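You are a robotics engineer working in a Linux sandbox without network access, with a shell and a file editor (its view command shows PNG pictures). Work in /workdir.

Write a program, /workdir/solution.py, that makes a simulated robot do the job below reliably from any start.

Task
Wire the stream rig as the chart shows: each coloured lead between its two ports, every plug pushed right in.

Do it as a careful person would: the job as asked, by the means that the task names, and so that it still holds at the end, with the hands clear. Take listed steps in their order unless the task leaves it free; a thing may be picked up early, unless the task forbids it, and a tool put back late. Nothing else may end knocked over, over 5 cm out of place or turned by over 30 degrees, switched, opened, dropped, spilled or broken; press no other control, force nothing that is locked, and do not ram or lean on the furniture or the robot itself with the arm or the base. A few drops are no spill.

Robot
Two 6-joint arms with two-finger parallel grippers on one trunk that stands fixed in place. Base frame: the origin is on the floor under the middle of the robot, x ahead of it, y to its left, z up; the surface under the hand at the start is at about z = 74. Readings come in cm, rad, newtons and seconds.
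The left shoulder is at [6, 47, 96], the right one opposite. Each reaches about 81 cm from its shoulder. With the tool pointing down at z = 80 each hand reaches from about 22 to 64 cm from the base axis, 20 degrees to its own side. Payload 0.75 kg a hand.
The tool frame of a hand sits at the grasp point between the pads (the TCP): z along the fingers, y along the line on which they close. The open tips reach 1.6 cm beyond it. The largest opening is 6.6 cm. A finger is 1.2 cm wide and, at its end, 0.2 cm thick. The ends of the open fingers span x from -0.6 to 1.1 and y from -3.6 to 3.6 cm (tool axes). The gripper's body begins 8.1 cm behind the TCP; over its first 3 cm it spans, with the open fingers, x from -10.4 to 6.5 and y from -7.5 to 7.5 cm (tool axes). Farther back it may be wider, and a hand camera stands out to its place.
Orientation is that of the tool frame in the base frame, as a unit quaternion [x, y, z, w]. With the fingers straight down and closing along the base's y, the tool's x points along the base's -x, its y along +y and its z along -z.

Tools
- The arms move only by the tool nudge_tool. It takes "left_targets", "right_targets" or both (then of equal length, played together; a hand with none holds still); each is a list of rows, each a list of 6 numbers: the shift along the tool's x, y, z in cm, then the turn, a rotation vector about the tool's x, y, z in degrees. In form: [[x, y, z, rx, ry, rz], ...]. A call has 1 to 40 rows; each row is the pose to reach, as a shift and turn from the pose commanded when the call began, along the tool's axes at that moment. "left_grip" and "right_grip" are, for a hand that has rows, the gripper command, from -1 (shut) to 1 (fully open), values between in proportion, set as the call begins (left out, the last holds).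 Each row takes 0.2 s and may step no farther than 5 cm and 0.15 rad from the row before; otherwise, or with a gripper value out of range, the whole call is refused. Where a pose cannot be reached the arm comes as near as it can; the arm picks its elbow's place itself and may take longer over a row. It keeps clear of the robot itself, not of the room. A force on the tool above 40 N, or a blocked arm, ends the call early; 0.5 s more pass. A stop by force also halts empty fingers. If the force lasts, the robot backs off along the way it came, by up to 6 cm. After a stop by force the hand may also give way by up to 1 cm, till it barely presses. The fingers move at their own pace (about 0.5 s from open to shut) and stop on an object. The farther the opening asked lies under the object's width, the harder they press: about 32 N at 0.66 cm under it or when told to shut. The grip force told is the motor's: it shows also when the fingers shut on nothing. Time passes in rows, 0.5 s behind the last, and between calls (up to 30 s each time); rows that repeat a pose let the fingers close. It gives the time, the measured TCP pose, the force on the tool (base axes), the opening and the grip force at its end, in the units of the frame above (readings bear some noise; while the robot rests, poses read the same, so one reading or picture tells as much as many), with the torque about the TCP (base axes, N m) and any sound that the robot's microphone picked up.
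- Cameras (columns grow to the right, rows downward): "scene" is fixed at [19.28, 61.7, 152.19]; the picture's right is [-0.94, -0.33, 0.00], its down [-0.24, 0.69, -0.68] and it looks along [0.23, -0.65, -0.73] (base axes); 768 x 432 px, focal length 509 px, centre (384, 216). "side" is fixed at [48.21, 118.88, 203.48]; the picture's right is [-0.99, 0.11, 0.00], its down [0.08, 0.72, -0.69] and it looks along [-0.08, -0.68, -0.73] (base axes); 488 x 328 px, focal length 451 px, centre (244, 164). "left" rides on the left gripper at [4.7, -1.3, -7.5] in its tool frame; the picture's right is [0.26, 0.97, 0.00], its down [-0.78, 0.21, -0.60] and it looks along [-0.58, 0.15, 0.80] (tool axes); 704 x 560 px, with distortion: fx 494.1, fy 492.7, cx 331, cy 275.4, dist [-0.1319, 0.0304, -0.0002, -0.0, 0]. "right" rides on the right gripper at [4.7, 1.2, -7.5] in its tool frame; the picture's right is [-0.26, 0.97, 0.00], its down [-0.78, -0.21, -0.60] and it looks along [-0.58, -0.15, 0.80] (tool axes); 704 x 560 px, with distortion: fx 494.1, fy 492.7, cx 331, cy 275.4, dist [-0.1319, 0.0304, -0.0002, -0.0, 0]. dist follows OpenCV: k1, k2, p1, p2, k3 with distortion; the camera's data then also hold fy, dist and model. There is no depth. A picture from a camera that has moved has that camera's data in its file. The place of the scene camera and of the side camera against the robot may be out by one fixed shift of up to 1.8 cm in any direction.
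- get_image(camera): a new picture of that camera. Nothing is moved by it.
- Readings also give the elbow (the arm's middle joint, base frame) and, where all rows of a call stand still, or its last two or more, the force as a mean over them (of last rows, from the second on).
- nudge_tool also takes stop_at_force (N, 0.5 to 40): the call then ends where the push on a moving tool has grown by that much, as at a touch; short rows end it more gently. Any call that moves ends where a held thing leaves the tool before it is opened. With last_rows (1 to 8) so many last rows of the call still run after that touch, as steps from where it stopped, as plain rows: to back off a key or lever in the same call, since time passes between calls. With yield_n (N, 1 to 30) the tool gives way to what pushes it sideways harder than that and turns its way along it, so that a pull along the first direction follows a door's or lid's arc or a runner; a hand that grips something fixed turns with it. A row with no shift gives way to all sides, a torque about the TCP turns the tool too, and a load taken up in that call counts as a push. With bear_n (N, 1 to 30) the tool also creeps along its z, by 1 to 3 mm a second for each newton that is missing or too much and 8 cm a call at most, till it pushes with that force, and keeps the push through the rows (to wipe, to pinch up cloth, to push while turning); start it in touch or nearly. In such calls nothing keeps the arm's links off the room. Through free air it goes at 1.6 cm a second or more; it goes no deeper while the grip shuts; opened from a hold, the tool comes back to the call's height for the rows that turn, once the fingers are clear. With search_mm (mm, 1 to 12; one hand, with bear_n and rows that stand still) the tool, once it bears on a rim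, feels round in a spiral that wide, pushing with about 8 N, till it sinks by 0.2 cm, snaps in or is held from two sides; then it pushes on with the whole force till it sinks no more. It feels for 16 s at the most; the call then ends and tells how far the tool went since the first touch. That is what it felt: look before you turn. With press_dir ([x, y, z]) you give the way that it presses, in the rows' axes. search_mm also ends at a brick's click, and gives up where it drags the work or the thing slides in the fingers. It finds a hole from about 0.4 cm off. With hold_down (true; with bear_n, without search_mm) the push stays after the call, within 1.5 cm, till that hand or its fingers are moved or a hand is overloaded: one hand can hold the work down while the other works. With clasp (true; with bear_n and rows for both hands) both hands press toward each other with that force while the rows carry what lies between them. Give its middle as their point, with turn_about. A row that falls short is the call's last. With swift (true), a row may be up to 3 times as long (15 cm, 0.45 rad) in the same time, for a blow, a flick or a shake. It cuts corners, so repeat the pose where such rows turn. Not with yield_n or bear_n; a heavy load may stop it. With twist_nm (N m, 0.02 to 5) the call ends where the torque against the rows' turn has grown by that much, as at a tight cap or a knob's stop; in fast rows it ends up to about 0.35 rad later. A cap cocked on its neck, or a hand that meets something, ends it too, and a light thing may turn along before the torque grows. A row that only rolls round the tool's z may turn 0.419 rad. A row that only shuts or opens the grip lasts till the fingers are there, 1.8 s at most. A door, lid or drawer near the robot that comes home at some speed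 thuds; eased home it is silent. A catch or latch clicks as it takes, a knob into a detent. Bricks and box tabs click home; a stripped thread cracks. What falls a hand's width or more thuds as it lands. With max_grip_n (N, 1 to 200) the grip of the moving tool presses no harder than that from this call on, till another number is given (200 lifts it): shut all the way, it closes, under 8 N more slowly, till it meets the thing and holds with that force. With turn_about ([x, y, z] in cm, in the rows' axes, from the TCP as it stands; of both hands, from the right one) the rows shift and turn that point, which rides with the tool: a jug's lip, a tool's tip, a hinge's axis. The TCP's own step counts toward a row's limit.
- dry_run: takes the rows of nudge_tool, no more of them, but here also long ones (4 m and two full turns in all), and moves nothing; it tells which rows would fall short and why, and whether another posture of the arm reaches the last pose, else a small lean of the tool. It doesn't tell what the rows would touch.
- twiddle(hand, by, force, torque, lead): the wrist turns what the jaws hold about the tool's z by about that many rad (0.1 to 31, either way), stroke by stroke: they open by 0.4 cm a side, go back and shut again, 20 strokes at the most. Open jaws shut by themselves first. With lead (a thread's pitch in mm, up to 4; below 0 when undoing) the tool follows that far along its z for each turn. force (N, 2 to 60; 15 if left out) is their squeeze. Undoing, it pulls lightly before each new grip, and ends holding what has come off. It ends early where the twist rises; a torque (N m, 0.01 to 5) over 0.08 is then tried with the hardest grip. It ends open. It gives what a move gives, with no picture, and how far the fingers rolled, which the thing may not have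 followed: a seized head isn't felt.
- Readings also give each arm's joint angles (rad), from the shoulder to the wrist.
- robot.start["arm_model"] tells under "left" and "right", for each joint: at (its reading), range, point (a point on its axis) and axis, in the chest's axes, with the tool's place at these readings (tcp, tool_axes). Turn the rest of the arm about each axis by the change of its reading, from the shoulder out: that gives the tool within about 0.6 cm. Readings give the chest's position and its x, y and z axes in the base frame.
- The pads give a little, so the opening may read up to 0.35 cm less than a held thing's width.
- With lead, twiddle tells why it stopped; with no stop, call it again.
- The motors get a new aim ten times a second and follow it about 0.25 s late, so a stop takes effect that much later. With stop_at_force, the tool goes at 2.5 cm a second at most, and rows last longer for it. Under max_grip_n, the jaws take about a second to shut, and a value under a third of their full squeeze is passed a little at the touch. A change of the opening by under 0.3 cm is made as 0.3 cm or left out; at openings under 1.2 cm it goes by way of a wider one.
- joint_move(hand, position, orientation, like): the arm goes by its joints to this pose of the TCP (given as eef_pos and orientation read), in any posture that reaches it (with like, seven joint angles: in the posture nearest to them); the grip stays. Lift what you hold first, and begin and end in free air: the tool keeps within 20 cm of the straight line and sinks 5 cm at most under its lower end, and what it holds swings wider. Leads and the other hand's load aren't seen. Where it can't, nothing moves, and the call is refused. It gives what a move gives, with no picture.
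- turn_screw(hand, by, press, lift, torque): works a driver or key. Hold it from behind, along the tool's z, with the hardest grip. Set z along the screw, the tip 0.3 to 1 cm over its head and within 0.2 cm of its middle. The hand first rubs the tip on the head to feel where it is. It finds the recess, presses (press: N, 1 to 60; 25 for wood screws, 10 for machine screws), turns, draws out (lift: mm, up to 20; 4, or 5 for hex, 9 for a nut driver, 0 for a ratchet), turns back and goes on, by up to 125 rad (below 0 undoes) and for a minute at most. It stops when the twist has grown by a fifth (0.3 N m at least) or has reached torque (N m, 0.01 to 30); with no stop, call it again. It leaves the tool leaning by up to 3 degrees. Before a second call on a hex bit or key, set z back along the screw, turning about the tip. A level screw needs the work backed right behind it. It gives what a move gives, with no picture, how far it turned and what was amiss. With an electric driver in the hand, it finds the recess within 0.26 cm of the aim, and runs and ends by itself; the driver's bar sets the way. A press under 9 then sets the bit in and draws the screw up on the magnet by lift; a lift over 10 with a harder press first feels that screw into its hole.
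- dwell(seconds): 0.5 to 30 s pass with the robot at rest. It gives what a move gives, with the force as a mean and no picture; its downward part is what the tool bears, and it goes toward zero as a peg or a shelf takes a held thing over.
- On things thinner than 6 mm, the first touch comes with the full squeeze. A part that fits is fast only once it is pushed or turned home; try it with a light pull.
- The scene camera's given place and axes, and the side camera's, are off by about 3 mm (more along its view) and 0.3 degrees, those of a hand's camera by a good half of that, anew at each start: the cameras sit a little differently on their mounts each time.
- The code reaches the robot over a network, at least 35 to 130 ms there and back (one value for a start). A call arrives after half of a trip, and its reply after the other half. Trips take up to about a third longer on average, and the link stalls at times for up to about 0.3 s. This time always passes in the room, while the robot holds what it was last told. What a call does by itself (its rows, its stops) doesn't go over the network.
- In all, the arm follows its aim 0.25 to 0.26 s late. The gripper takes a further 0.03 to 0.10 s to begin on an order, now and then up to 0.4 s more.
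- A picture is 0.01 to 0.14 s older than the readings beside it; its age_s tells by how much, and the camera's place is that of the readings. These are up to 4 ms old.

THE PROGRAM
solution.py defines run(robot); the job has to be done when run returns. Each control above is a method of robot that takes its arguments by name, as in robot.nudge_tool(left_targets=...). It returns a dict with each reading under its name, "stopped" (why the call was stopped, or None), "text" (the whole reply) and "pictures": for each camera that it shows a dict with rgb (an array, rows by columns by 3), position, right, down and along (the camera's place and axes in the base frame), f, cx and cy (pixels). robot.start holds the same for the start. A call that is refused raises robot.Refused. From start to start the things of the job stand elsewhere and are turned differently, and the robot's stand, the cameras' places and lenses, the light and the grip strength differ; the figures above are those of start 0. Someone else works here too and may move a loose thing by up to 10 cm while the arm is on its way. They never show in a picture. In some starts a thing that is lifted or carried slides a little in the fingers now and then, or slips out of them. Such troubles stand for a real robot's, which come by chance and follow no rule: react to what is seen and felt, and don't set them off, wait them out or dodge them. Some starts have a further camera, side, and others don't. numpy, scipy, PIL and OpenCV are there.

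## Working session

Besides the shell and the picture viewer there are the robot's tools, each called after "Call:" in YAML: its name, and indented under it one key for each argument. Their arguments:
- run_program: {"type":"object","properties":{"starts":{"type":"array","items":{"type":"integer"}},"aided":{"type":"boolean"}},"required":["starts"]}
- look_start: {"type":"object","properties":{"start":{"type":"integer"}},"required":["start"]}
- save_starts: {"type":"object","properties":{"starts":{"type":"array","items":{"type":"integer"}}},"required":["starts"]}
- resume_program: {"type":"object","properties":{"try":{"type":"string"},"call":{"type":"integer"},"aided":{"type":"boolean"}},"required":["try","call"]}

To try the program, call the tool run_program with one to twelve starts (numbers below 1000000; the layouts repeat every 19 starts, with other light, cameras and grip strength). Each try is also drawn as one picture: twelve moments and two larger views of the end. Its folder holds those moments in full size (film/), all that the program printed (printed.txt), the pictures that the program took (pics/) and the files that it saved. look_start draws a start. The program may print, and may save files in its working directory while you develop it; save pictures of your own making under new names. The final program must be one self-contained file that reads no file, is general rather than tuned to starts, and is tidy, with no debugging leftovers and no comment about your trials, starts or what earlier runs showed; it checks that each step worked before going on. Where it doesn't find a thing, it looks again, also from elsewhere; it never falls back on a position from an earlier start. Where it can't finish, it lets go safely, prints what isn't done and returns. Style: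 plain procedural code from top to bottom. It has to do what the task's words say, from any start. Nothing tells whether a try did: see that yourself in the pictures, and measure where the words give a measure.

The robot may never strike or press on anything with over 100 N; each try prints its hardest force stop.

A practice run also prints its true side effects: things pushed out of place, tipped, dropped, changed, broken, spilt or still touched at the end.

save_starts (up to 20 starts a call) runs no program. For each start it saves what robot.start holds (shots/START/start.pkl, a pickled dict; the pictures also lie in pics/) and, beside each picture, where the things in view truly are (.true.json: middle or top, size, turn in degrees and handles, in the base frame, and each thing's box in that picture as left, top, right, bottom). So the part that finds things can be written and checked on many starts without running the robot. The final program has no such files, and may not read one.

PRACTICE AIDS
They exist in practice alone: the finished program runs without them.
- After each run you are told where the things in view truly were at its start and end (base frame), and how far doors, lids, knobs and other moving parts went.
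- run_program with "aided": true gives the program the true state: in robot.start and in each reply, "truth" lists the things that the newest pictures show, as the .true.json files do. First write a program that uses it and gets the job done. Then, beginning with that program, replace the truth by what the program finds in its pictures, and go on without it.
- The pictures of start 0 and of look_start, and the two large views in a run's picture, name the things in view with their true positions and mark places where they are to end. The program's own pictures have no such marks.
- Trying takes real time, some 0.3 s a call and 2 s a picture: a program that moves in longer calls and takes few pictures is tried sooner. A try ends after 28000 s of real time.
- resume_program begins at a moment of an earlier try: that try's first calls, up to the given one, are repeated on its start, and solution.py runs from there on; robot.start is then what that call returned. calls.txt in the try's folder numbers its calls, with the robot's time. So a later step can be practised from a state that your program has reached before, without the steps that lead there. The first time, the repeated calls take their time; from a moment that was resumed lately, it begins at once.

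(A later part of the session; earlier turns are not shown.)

```bash
cd /workdir; ls; wc -l src/*; cat build.sh; cat src/1_core.py
```

```text
build.sh
dev
old
pics
runs
shots
solution.py
src
start0
view
  289 src/1_core.py
  261 src/2_arm.py
  206 src/3_plug.py
  126 src/4_table.py
  191 src/5_plan.py
  652 src/6_job.py
   78 src/debug_tail.py
 1803 total
#!/bin/bash
cd /workdir
python3 - "$1" <<'PY'
import sys,glob
s="\n\n".join(open(f).read().strip("\n")+"\n" for f in sorted(glob.glob('src/[0-9]_*.py')))
open('dev/sol.py','w').write(s)
open('solution.py','w').write(s+("" if sys.argv[1]=="final" else open('src/debug_tail.py').read()))
PY
python3 -c "import sys; sys.path.insert(0,'dev'); import sol"
import itertools
from collections import Counter
from types import SimpleNamespace

import cv2
import numpy as np
from PIL import Image, ImageDraw, ImageFont
from scipy.spatial.transform import Rotation

TABLE_Z, PORT_Z, TOP_Z, DEPTH, WALL_X = 74.0, 4.05, 7.05, 10.6, 11.0
PITCH, BOX_GAP, RIG_WIDTH = 4.4, 1.0, 75.4
BOXES = [("CONSOLE", 8.05, 9.4, (170, 170, 160), ("LAN", "VIDEO")),
         ("CAPTURE", 8.04, 9.4, (76, 78, 80), ("VIDEO", "USB")),
         ("ROUTER", 8.09, 9.4, (40, 62, 88), ("LAN 1", "LAN 2")),
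         ("MINI PC", 9.01, 13.8, (42, 42, 42), ("LAN", "USB 1", "USB 2")),
         ("INTERFACE", 11.66, 13.8, (52, 78, 64), ("USB", "MIC", "PHONES")),
         ("PREAMP", 5.85, 6.8, (165, 148, 105), ("OUT",)),
         ("PHONES AMP", 5.78, 6.8, (78, 48, 34), ("IN",))]
LABEL_WIDTH = {"LAN": 2.84, "USB": 2.84, "MIC": 2.48, "OUT": 2.81, "IN": 1.4}
LETTERS = {"A": (1.05, -.024, 1.0), "B": (1.05, -.009, .895), "C": (1.05, -.009, .954), "D": (1.05, .002, .886),
           "E": (.969, .004, .815), "F": (.888, .03, .773), "H": (1.05, -.03, .872), "I": (.404, -.015, .211),
           "L": (.888, .008, .746), "M": (1.211, -.016, 1.018), "N": (1.05, -.017, .872), "O": (1.131, -.026, 1.018),
           "P": (.969, .004, .846), "R": (1.05, .01, .898), "S": (.969, -.029, .893), "T": (.888, -.005, .869),
           "U": (1.05, -.019, .879), "V": (.969, -.009, .91), "1": (.808, -.114, .474), "2": (.808, -.046, .711),
           " ": (.404, 0, 0)}
HOLES = {"LAN": (1.29, 0.91), "VIDEO": (1.52, 0.56), "USB": (1.33, 0.56), "JACK": (0.73, 0.73)}
TEXELS = 40
LENS = np.array([[494.0, 0, 380], [0, 494, 310], [0, 0, 1]])
SIZE = (800, 620)
PIXEL_RAYS = np.dstack([*np.meshgrid((np.arange(SIZE[0]) - 380) / 494, (np.arange(SIZE[1]) - 310) / 494),
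                        np.ones(SIZE[::-1])]).astype(np.float32)
FINGER = np.array([[-2.94, .73, -6], [-.26, 0, 1.52], [.76, 0, 1.52], [.71, .19, 1.63], [2.04, 3, -5], [-2.94, 5, -6]])
KNUCKLE = np.array([[2.07, 0, -5], [2.07, 6, -5], [-2.94, 6, -6], [-2.94, .73, -6]])


def turn(vector):
    return Rotation.from_rotvec(vector).as_matrix()


def frame(rotation=np.eye(3), position=(0, 0, 0)):
    pose = np.eye(4)
    pose[:3, :3], pose[:3, 3] = rotation, position
    return pose


def apply(pose, points):
    return np.asarray(points) @ pose[:3, :3].T + pose[:3, 3]


def inverse(pose):
    return frame(pose[:3, :3].T, -pose[:3, :3].T @ pose[:3, 3])


def shifted(pose, step):
    return frame(turn(step[3:]) @ pose[:3, :3], pose[:3, 3] + step[:3])


def step_between(start, goal):
    return np.r_[goal[:3, 3] - start[:3, 3], Rotation.from_matrix(goal[:3, :3] @ start[:3, :3].T).as_rotvec()]


def project(camera, points):
    local = (np.asarray(points) - camera[:3, 3]) @ camera[:3, :3]
    return local[..., :2] / np.maximum(local[..., 2:], 0.05) * LENS[0, 0] + LENS[:2, 2]


MOUNT = {"left": frame(Rotation.from_euler("ZYX", [75.12, 0, -36.62], degrees=True).as_matrix(), [4.71, -1.25, -7.57]),
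         "right": frame(Rotation.from_euler("ZYX", [104.85, 0, -36.62], degrees=True).as_matrix(), [4.71, 1.26, -7.46])}


def stamp(sheet, shape, y, height, width, tall, colour):
    """Paints a 0..1 shape, stretched to width x tall cm, on a sheet about the point (y, height)."""
    scale = np.array([width / shape.shape[1], tall / shape.shape[0]]) * TEXELS
    centre = np.array([40 - y, height]) * TEXELS
    corner = np.floor(centre - scale * shape.shape[::-1] / 2).astype(int) - 2
    size = np.ceil(scale * shape.shape[::-1]).astype(int) + 5
    soft = cv2.GaussianBlur(np.pad(shape, 20), (0, 0), 0.4 / scale[0], sigmaY=0.4 / scale[1])
    offset = centre - corner - scale * (np.array(soft.shape[::-1]) - 1) / 2
    alpha = cv2.warpAffine(soft, np.c_[np.diag(scale), offset], tuple(size))[..., None]
    area = sheet[corner[1]:corner[1] + size[1], corner[0]:corner[0] + size[0]]
    area += alpha * (np.float32(colour) - area)


def write(sheet, word, y, height, width, colour):
    cap = width / sum(LETTERS[letter][0] for letter in word)
    edge, middles = y + width / 2, []
    for letter in word:
        advance, offset, ink = LETTERS[letter]
        if ink:
            canvas = Image.new("L", (300, 300))
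            ImageDraw.Draw(canvas).text((20, 20), letter, fill=255, font=ImageFont.load_default(200), stroke_width=6)
            middles.append(edge - (advance / 2 + offset) * cap)
            stamp(sheet, np.float32(canvas.crop(canvas.getbbox())) / 255, middles[-1], height, ink * cap, 1.03 * cap, colour)
        edge -= advance * cap
    return middles


def draw_rig():
    front = np.full((12 * TEXELS, 80 * TEXELS, 3), 28, np.float32)
    top = front.copy()
    slab = np.ones((200, 800), np.float32)
    disc = cv2.circle(np.zeros((201, 201), np.float32), (100, 100), 100, 1, -1)
    ports, marks, edge = [], [], RIG_WIDTH / 2
    stamp(front, slab, 0, 1.25, 79.0, 1.0, (50, 32, 22))
    for name, name_width, width, colour, labels in BOXES:
        y = edge - width / 2
        edge -= width + BOX_GAP
        ink = (25, 25, 22) if sum(colour) > 400 else (175, 175, 165)
        stamp(front, slab, y, 4.85, width, 6.2, colour)
        stamp(top, slab, y, 0.2 + DEPTH / 2, width, DEPTH + 0.2, colour)
        for k in range(5):
            stamp(top, slab, y, 0.3 + 7.01 + 0.648 * k, 0.73 * width, 0.24, (22, 22, 20))
        marks += [(8.3, y + side * 0.365 * width, TOP_Z, 1.0, 1.8) for side in (-1, 1)]
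        marks += [(4.54, m, TOP_Z, 0.9, 1.0) for m in mirrored(top, name, y, 4.54, name_width, ink)]
        for k, label in enumerate(labels):
            at = y - (k - (len(labels) - 1) / 2) * PITCH
            kind = label.split()[0] if label.split()[0] in HOLES else "JACK"
            ports.append({"name": f"{name} {label}", "kind": kind, "y": at})
            (wide, tall), shape = HOLES[kind], disc if kind == "JACK" else slab
            stamp(front, shape, at, 0.3 + PORT_Z, wide + 0.14, tall + 0.14, (125, 125, 120))
            stamp(front, shape, at, 0.3 + PORT_Z, wide, tall, (28, 28, 28))
            marks.append((0, at, PORT_Z, wide / 2 + 0.25, tall / 2 + 0.25))
            size = LABEL_WIDTH.get(label, 3.69)
            marks += [(0, m, PORT_Z + 2.067, 0.6, 0.68) for m in mirrored(front, label, at, PORT_Z + 2.067, size, ink)]
            marks += [(1.155, m, TOP_Z, 0.6, 0.7) for m in mirrored(top, label, at, 1.155, size, ink)]
    return front, top, ports, np.array(marks)


def mirrored(sheet, word, y, height, width, colour):
    return write(sheet[::-1], word, y, (len(sheet) - 1) / TEXELS - 0.3 - height, width, colour)


FRONT, TOP, PORTS, MARKS = draw_rig()


def plane_points(camera, axis, level, rays=PIXEL_RAYS):
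    """Where the pixels' rays meet the plane on which a coordinate has the given level."""
    rays = rays @ np.float32(camera[:3, :3].T)
    reach = np.float32(level - camera[axis, 3]) / (rays[..., axis] + np.float32(1e-9))
    return np.float32(camera[:3, 3]) + rays * np.where(reach > 0, np.minimum(reach, 1e3), 1e3)[..., None]


def render_rig(camera, rays=PIXEL_RAYS, blur=1.0):
    picture, seen = np.zeros(rays.shape, np.float32), np.zeros(rays.shape[:2], bool)
    distance = np.hypot(camera[0, 3], camera[2, 3] - TOP_Z) * 1.15
    for sheet, axis, level, span in ((TOP, 2, TOP_Z, DEPTH), (FRONT, 0, 0, TOP_Z)):
        facing = (camera[axis, 3] - level) * (1 if axis else -1) / distance
        if facing < 0.05:
            continue
        points = plane_points(camera, axis, level, rays)
        along, across = points[..., 2 - axis], points[..., 1]
        inside = (along > 0) & (along < span) & (abs(across) < RIG_WIDTH / 2)
        sigma = 0.7 * blur * TEXELS * distance / LENS[0, 0]
        soft = cv2.GaussianBlur(sheet, (0, 0), sigma, sigmaY=sigma / max(facing, 0.25))
        picture[inside] = cv2.remap(soft, (40 - across) * TEXELS, (along + 0.3) * TEXELS, cv2.INTER_LINEAR)[inside]
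        seen |= inside
    return picture, seen


def finger_mask(hand, opening, margin):
    mask = np.zeros(SIZE[::-1], np.uint8)
    for side in (-1, 1):
        for part in (FINGER, KNUCKLE):
            outline = project(MOUNT[hand], (part + [0, opening / 2, 0]) * [1, side, 1])
            cv2.fillPoly(mask, [cv2.convexHull(np.int32(np.round(outline)))], 1)
    return cv2.dilate(mask, cv2.getStructuringElement(cv2.MORPH_ELLIPSE, (2 * margin + 1,) * 2)) > 0


def develop(picture, hand, opening):
    lens = np.array([[picture["f"], 0, picture["cx"]], [0, picture["fy"], picture["cy"]], [0, 0, 1]])
    maps = cv2.initUndistortRectifyMap(lens, np.array(picture["dist"], float), None, LENS, SIZE, cv2.CV_32FC1)
    rgb = cv2.remap(np.float32(picture["rgb"]), *maps, cv2.INTER_CUBIC)
    inside = cv2.remap(np.ones(picture["rgb"].shape[:2], np.uint8), *maps, cv2.INTER_NEAREST)
    inside = cv2.erode(inside, np.ones((5, 5), np.uint8)) > 0
    axes = Rotation.from_matrix(np.c_[picture["right"], picture["down"], picture["along"]]).as_matrix()
    return {"rgb": rgb, "grey": cv2.GaussianBlur(rgb.mean(2), (0, 0), 0.7), "hand": hand, "opening": opening,
            "free": inside & ~finger_mask(hand, opening, 9), "clear": inside & ~finger_mask(hand, opening, 6), "read": frame(axes, picture["position"])}


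def match_marks(view, camera, reach):
    drawn, seen = render_rig(camera)
    drawn, usable = drawn.mean(2), seen & view["free"]
    points, pixels = [], []
    for x, y, z, wide, tall in MARKS:
        up = np.array([1, 0, 0] if x else [0, 0, 1])
        corners = project(camera, [np.array([x, y + a * wide, z]) + b * tall * up for a, b in ((-1, -1), (1, -1), (1, 1), (-1, 1))])
        low, high = np.int32(corners.min(0)), np.int32(corners.max(0)) + 2
        if (low < reach).any() or (high + reach > SIZE).any() or cv2.contourArea(np.float32(corners)) < 90:
            continue
        window = np.s_[low[1]:high[1], low[0]:high[0]]
        shape = cv2.fillPoly(np.zeros(usable[window].shape, np.uint8), [np.int32(np.round(corners - low))], 1)
        mask = shape * usable[window]
        if mask.sum() < 0.7 * shape.sum() or drawn[window][mask > 0].std() < 3:
            continue
        scores = cv2.matchTemplate(view["grey"][low[1] - reach:high[1] + reach, low[0] - reach:high[0] + reach],
                                   drawn[window], cv2.TM_CCOEFF_NORMED, mask=mask)
        scores = np.nan_to_num(scores, nan=0, posinf=0, neginf=0)
        row, column = np.unravel_index(scores.argmax(), scores.shape)
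        if scores[row, column] < 0.72 or not (0 < row < 2 * reach and 0 < column < 2 * reach):
            continue
        fine = [(a - c) / (2 * (a - 2 * b + c) - 1e-9) for a, b, c in
                (scores[row, column - 1:column + 2], scores[row - 1:row + 2, column])]
        points.append((x, y, z))
        pixels.append(project(camera, (x, y, z)) + [column - reach, row - reach] + fine)
    return np.reshape(points, (-1, 3)), np.reshape(pixels, (-1, 2))


def fit_camera(guess, spread, camera, points, pixels, tolerances):
    stiffness = np.linalg.inv(spread)
    for tolerance in tolerances:
        now = project(camera, points)
        slopes = np.stack([(project(shifted(camera, 1e-4 * e), points) - now).ravel() / 1e-4 for e in np.eye(6)], 1)
        misses = np.linalg.norm(pixels - now, axis=1)
        weights = np.repeat(1 / (1 + (misses / tolerance) ** 2) ** 2, 2) / 0.6 ** 2
        evidence = slopes.T @ (slopes * weights[:, None])
        pull = slopes.T @ (weights * (pixels - now).ravel()) - stiffness @ step_between(guess, camera)
        camera = shifted(camera, np.linalg.solve(evidence + stiffness, pull))
    return camera, evidence, np.linalg.norm(pixels - project(camera, points), axis=1)


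def rough_camera(view, guess, reach):
    """Turns the camera so that the drawn rig, seen coarsely, lies on the pictured one."""
    small = cv2.resize(view["rgb"], None, fx=0.2, fy=0.2, interpolation=cv2.INTER_AREA)
    free = cv2.resize(np.float32(view["free"]), None, fx=0.2, fy=0.2, interpolation=cv2.INTER_AREA) > 0.99
    pad = reach // 5
    rays = np.dstack([*np.meshgrid((np.arange(-pad, 160 + pad) * 5 + 2 - 380) / 494, (np.arange(-pad, 124 + pad) * 5 + 2 - 310) / 494)])
    rays = np.float32(np.dstack([rays, np.ones(rays.shape[:2])]))

    def features(rgb):
        log = np.log(np.maximum(rgb, 0) + 12)
        return [log.mean(2), 3 * (log[..., 0] - log[..., 2]), 5 * (log[..., 1] - log.mean(2))]

    def slide(a, b):
        return cv2.matchTemplate(np.float32(a), np.float32(b), cv2.TM_CCORR)
    drawn, seen = render_rig(guess, rays, 4)
    count = slide(seen, free) + 1e-3
    cross = first = second = 0
    for a, b in zip(features(drawn), features(small)):
        a, b = (a - a[seen].mean()) * seen, (b - b[free].mean()) * free
        sum_a, sum_b = slide(a, free), slide(seen, b)
        cross += slide(a, b) - sum_a * sum_b / count
        first += slide(a * a, free) - sum_a ** 2 / count
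        second += slide(seen, b * b) - sum_b ** 2 / count
    scores = cross / np.sqrt(np.maximum(first * second, 1)) * np.minimum(count / (0.5 * count.max()), 1)
    row, column = np.unravel_index(scores.argmax(), scores.shape)
    shift = np.array([column - pad, row - pad]) * 5.0
    middle = np.mean(np.nonzero(seen[row:row + 124, column:column + 160] & free), 1)[::-1] * 5
    ray = np.r_[(middle + shift - LENS[:2, 2]) / 494, 1]
    points = plane_points(guess, 0, 1.0, np.float32(ray[None]))
    depth = np.linalg.norm(points[0] - guess[:3, 3]) / np.linalg.norm(ray)
    return shifted(guess, np.r_[guess[:3, :3] @ np.r_[shift / 494 * depth, 0], 0, 0, 0]), scores.max()


def locate(view, guess, spread, camera=None, reaches=(14, 5)):
    camera = guess if camera is None else camera
    for reach in reaches:
        points, pixels = match_marks(view, camera, reach)
        if len(points) < 2:
            return camera, np.zeros((6, 6)), np.zeros(0)
        camera, evidence, misses = fit_camera(guess, spread, camera, points, pixels, np.geomspace(2 * reach, max(1.5, reach / 4), 8))
    return camera, evidence, misses


JOINTS = [0, 1, 3, 4, 5, 6]
DOWN = np.diag([-1.0, 1.0, -1.0])


def attitude(tilt, yaw=0.0):
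    """The hand's orientation: fingers down, then swung forward by tilt and turned about the vertical by yaw."""
    return turn([0, 0, yaw]) @ turn([0, -tilt, 0]) @ DOWN


def load_arm(start, hand):
    model, chest = start["arm_model"][hand], frame(np.transpose(start["chest axes"]), start["chest position"])
    axes = np.array(model["axis"])[JOINTS] @ chest[:3, :3].T
    return {"at": np.array(model["at"])[JOINTS], "range": np.array(model["range"])[JOINTS],
            "points": apply(chest, np.array(model["point"])[JOINTS]), "axes": axes / np.linalg.norm(axes, axis=1)[:, None],
            "tool": chest @ frame(Rotation.from_matrix(np.transpose(model["tool_axes"])).as_matrix(), model["tcp"])}


def forward(arm, angles):
    """The tool's pose at these joint angles, the joints' places, and the tool's motion for a turn of each joint."""
    pose, points, axes = np.eye(4), [], []
    for point, axis, rotation in zip(arm["points"], arm["axes"], turn(arm["axes"] * (angles - arm["at"])[:, None])):
        points.append(apply(pose, point))
        axes.append(pose[:3, :3] @ axis)
        pose = pose @ frame(rotation, point - rotation @ point)
    pose = pose @ arm["tool"]
    return pose, np.array(points), np.vstack([np.cross(axes, pose[:3, 3] - np.array(points)).T, np.transpose(axes)])
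```

```bash
cd /workdir; cat src/2_arm.py
```

```text
HANDS = ("left", "right")
SIDE = {"left": 1, "right": -1}
TRAVEL_Z, TRUNK_X = 9.5, 17.5
HAND_BODY = np.array([[-10.6, 2.5, -8.1], [-10.6, 2.5, -14], [-3.5, 7.5, -8.1], [3.5, 7.5, -8.1], [6.5, 3, -8.1], [5, 3, -6.8], [4, 4, -20]])
PRIOR = np.r_[8, 10, 0.05, 0.05, np.tile([0.03, 0.015, 0.015, 0.06, 0.05, 0.06] + [0.2] * 3 + [0.004] * 3, 2)]
JITTER = np.diag([0.04] * 3 + [0.0012] * 3) ** 2
PLAY = np.array([3.2, 12.5, 6.5, 2, 2.5, 2.5]) / 1000
STIFFNESS = np.array([80, 350, 300, 50, 120, 50]) * 100
RIG_GUESS = np.array([52.0, 0, TABLE_Z])


class Amiss(Exception):
    """A step did not work."""


def part(hand):
    return slice(4, 16) if hand == "left" else slice(16, 28)


def rig_pose(job):
    return frame(turn([0, 0, job.errors[3]]), RIG_GUESS + job.errors[:3])


def angles_of(job, hand):
    angles = np.array(job.reading[f"{hand}_joint angles"])[JOINTS]
    finer = solve(job.arms[hand], read_pose(job, hand), angles)
    return angles if finer is None or abs(finer - angles).max() > 0.1 else finer


def read_pose(job, hand):
    return frame(Rotation.from_quat(job.reading[f"{hand}_orientation"]).as_matrix(), job.reading[f"{hand}_eef_pos"])


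def tool_pose(job, hand):
    """Where the hand truly is, in the rig's frame."""
    return inverse(rig_pose(job)) @ forward(job.arms[hand], angles_of(job, hand) + job.errors[part(hand)][:6])[0]


def mount(job, hand):
    slip = job.errors[part(hand)][6:]
    return MOUNT[hand] @ frame(turn(slip[3:]), slip[:3])


def expected_camera(job, hand, angles, carried):
    """The camera's pose in the rig's frame and its slopes against the errors; carried is its read pose on the tool."""
    to_rig, own = inverse(rig_pose(job)), job.errors[part(hand)]
    tool, points, motion = forward(job.arms[hand], angles + own[:6])
    camera = to_rig @ tool @ carried @ frame(turn(own[9:]), own[6:9])
    axes, slopes = to_rig[:3, :3] @ motion[3:], np.zeros((6, 28))
    slopes[:3, :3], slopes[:, 3] = -to_rig[:3, :3], [camera[1, 3], -camera[0, 3], 0, 0, 0, -1]
    swing = np.cross(axes.T, camera[:3, 3] - apply(to_rig, points)).T
    slopes[:, part(hand)] = np.c_[np.vstack([swing, axes]), np.kron(np.eye(2), camera[:3, :3])]
    return camera, slopes


def calibrate(job, rounds):
    for _ in range(rounds):
        stiffness, pull = np.diag(PRIOR ** -2.0), -job.errors / PRIOR ** 2
        for hand, angles, carried, camera, weight in job.sightings:
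            expected, slopes = expected_camera(job, hand, angles, carried)
            miss = step_between(expected, camera)
            weight = weight / (1 + miss @ weight @ miss / 60) if len(job.sightings) > 8 else weight
            stiffness, pull = stiffness + slopes.T @ weight @ slopes, pull + slopes.T @ weight @ miss
        job.doubt = np.linalg.inv(stiffness)
        job.errors = job.errors + job.doubt @ pull


def study(job, hand, picture):
    """Finds where a hand's picture was taken from, and learns the arm's errors from it."""
    view, angles = develop(picture, hand, job.reading[f"{hand}_width"]), angles_of(job, hand)
    carried = inverse(forward(job.arms[hand], angles)[0]) @ view["read"]
    guess, slopes = expected_camera(job, hand, angles, carried)
    spread = slopes @ job.doubt @ slopes.T + JITTER
    vague = np.sqrt(np.trace(spread[:3, :3])) / 20 + np.sqrt(np.trace(spread[3:, 3:]))
    if vague < 0.02:
        camera, evidence, misses = locate(view, guess, 4 * spread, reaches=(10, 4))
    else:
        twists = (0, -0.06, 0.06, -0.12, 0.12) if vague > 0.06 else (0,)
        reach = int(np.clip(vague * 900, 40, 240)) // 5 * 5
        rough = max((rough_camera(view, guess @ frame(turn([0, 0, twist])), reach) for twist in twists), key=lambda found: found[1])
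        camera, evidence, misses = locate(view, guess, 4 * spread, rough[0], (20, 10, 4))
    view["marks"] = int((misses < 1).sum())
    view["sure"] = view["marks"] >= (3 if vague < 0.02 else 15) and view["marks"] > 0.6 * len(misses)
    view["camera"] = camera if view["sure"] else guess
    view["guess"] = guess
    if view["sure"]:
        job.sightings.append((hand, angles, carried, camera, evidence @ np.linalg.inv(np.eye(6) + JITTER @ evidence)))
        calibrate(job, 4 if vague > 0.02 else 1)
    return view


def look(job, hand):
    return study(job, hand, job.robot.get_image(camera=hand)["pictures"][hand])


def solve(arm, goal, angles):
    """The joint angles that bring the tool to the goal (base frame), or None."""
    for _ in range(40):
        pose, _, motion = forward(arm, angles)
        miss = step_between(pose, goal)
        if np.abs(miss * [1, 1, 1, 20, 20, 20]).max() < 0.003:
            return angles
        change = np.linalg.solve(motion, miss)
        angles = np.clip(angles + change * min(1, 0.4 / np.abs(change).max()), *arm["range"].T)
    return None


def posture(job, hand, goal, seed=None):
    """The true joint angles at which the hand is at the goal (rig frame) and how far the arm is stretched; None out of reach."""
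    arm, goal = job.arms[hand], rig_pose(job) @ goal
    wrist = apply(goal, [0, 0, -20]) - arm["points"][1]
    stretch = np.linalg.norm(wrist)
    if stretch > 60.3:
        return None, stretch
    if seed is None:
        swing = np.arctan2(abs(wrist[1]), wrist[0])
        seed = np.array([swing, 0.3, 1.8, 0, 1.0, swing])
        pose, _, motion = forward(arm, seed)
        seed[5] += motion[3:, 5] @ step_between(pose, goal)[3:]
    return solve(arm, goal, seed), stretch


def hand_points(opening):
    shares = np.linspace(0, 1, 9)[:, None]
    finger = np.vstack([FINGER[a] + shares * (FINGER[b] - FINGER[a]) for a, b in ((1, 0), (1, 5), (2, 4))]) + [0, opening / 2, 0]
    half = np.vstack([finger, HAND_BODY])
    return np.vstack([half, half * [1, -1, 1]])


def clearance(goal, opening):
    """The least gap between the hand and the rig, the wall or (the fingers apart) the table."""
    points = apply(goal, hand_points(opening))
    to_boxes = np.max([-points[:, 0], points[:, 2] - TOP_Z, abs(points[:, 1]) - RIG_WIDTH / 2 - 2], 0)
    return min(to_boxes.min(), WALL_X - 0.5 - points[:, 0].max(), apply(goal, HAND_BODY)[:, 2].min() - 0.8)


def cramped(job, goal):
    """Whether the hand, down at the table at this pose, would meet the robot's own body."""
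    return apply(rig_pose(job) @ goal, hand_points(0))[:, 0].min() < TRUNK_X


def strain(job, hand, goal, opening, margin=0.25):
    """A cost for holding this pose: infinite if it can't be held, high near the arm's limits."""
    if clearance(goal, opening) < margin:
        return np.inf
    angles, stretch = posture(job, hand, goal)
    if angles is None or stretch > 59.9 or angles[4] < 0.22 or abs(angles[3]) > 2.2 or abs(angles[5]) > 2.85:
        return np.inf
    return max(0, stretch - 56) ** 2 / 4 + 12 * max(0, 0.55 - angles[4])


def nudge(job, hand, rows, opening=None, **options):
    if opening is not None:
        options[f"{hand}_grip"] = float(np.clip(opening / 3.3 - 1, -1, 1))
    try:
        job.reading = job.robot.nudge_tool(**{f"{hand}_targets": rows}, **options)
    except job.robot.Refused as refusal:
        raise Amiss(str(refusal))
    if job.reading["stopped"]:
        job.lag[hand] = np.zeros(6)
    return job.reading["stopped"]


def grip(job, hand, opening):
    nudge(job, hand, [[0.0] * 6], opening)
    return job.reading[f"{hand}_width"]


def drive(job, hand, aim, pace, opening=None):
    """Moves the joints' command to these angles, along a straight line of the tool."""
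    arm = job.arms[hand]
    move = inverse(forward(arm, angles_of(job, hand) + job.lag[hand])[0]) @ forward(arm, aim)[0]
    shift, spin = move[:3, 3], Rotation.from_matrix(move[:3, :3]).as_rotvec()
    count = int(min(40, max(1, np.ceil(np.linalg.norm(shift) / pace), np.ceil(np.linalg.norm(spin) / 0.12))))
    return nudge(job, hand, [(np.r_[shift, np.degrees(spin)] * k / count).tolist() for k in range(1, count + 1)], opening)


def angles_for(job, hand, goal):
    """The joint readings at which the hand is at the goal, on the way from where it is."""
    offsets, start = job.errors[part(hand)][:6], tool_pose(job, hand)
    angles, way = angles_of(job, hand) + offsets, step_between(start, goal)
    for share in np.linspace(0, 1, 2 + int(np.abs(way / [12, 12, 12, 0.4, 0.4, 0.4]).max()))[1:]:
        angles, _ = posture(job, hand, shifted(start, share * way), angles)
        if angles is None:
            raise Amiss(f"the {hand} hand can't reach {goal[:3, 3].round(1)}")
    return angles - offsets


def go(job, hand, goal, pace=3.0, opening=None):
    """One straight move to the goal, with each joint aimed beyond it by the lag that its friction causes."""
    angles = angles_for(job, hand, goal)
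    change = angles - angles_of(job, hand)
    lag = np.where(abs(change) > 0.2 * PLAY, np.sign(change) * PLAY, np.clip(job.lag[hand], -PLAY, PLAY))
    stop = drive(job, hand, angles + lag, pace, opening)
    if stop:
        raise Amiss(stop)
    job.lag[hand] = lag


def press(job, hand, goal, point, force, lag):
    """Aims the soft joints so that, with the hand at the goal, this point of the tool pushes straight at the rig."""
    angles = angles_for(job, hand, goal)
    tool, _, motion = forward(job.arms[hand], angles)
    push = rig_pose(job)[:3, 0] * force
    aim = angles + lag + motion.T @ np.r_[push, np.cross(tool[:3, :3] @ point, push)] / STIFFNESS
    if not drive(job, hand, aim, 0.35):
        job.lag[hand] = aim - angles_of(job, hand)


def creep(job, hand, goal, lag, senses, gain):
    """A short step in which each joint keeps its sense; gives the lag anew, as the joints that moved have shown it."""
    before = angles_of(job, hand)
    press(job, hand, goal, np.zeros(3), 0, lag)
    return lag + gain * ((angles_of(job, hand) - before) * senses > 0.0008) * (job.lag[hand] - lag)


def settle(job, hand, goal, tolerance=0.15, tries=4, pace=3.0, opening=None):
    """Moves to the goal and corrects till the hand is within the tolerance; gives the distance that is left."""
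    for _ in range(tries):
        go(job, hand, goal, pace, opening)
        left, opening = np.linalg.norm(tool_pose(job, hand)[:3, 3] - goal[:3, 3]), None
        if left < tolerance:
            break
    return left


def raised(pose, height):
    return frame(pose[:3, :3], [*pose[:2, 3], max(pose[2, 3], height)])


def swing(job, hand, goal, pace=3.0, opening=None):
    """A move through free air; a wide turn goes by way of the posture that lies halfway."""
    here, there = tool_pose(job, hand), posture(job, hand, goal)[0]
    if there is not None:
        now = angles_of(job, hand) + job.errors[part(hand)][:6]
        if abs(there - now).max() > 1.8:
            halfway = inverse(rig_pose(job)) @ forward(job.arms[hand], (now + there) / 2)[0]
            go(job, hand, frame(halfway[:3, :3], (here + goal)[:3, 3] / 2 + [-2, 0, 2]), pace, opening)
    go(job, hand, goal, pace, opening)


def travel(job, hand, goal, opening=None):
    """Takes the empty hand over the leads to the goal."""
    here = tool_pose(job, hand)
    if here[2, 3] < TRAVEL_Z - 1.5:
        go(job, hand, raised(here, TRAVEL_Z))
    if goal[2, 3] < TRAVEL_Z - 1.5:
        swing(job, hand, raised(goal, TRAVEL_Z), 4.0, opening)
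    swing(job, hand, goal, 4.0, opening)


def park(job, hand):
    """Takes the hand up out of the other's way, to where its camera looks straight down on its half of the table."""
    side = SIDE[hand]
    goal = frame(np.diag([-side, side, -1.0]), [-13.2, 20 * side, 51]) @ inverse(MOUNT[hand])
    if np.linalg.norm(tool_pose(job, hand)[:3, 3] - goal[:3, 3]) > 4:
        travel(job, hand, goal, 6.6)


def take_turn(job, hand):
    park(job, HANDS[hand == "left"])
```

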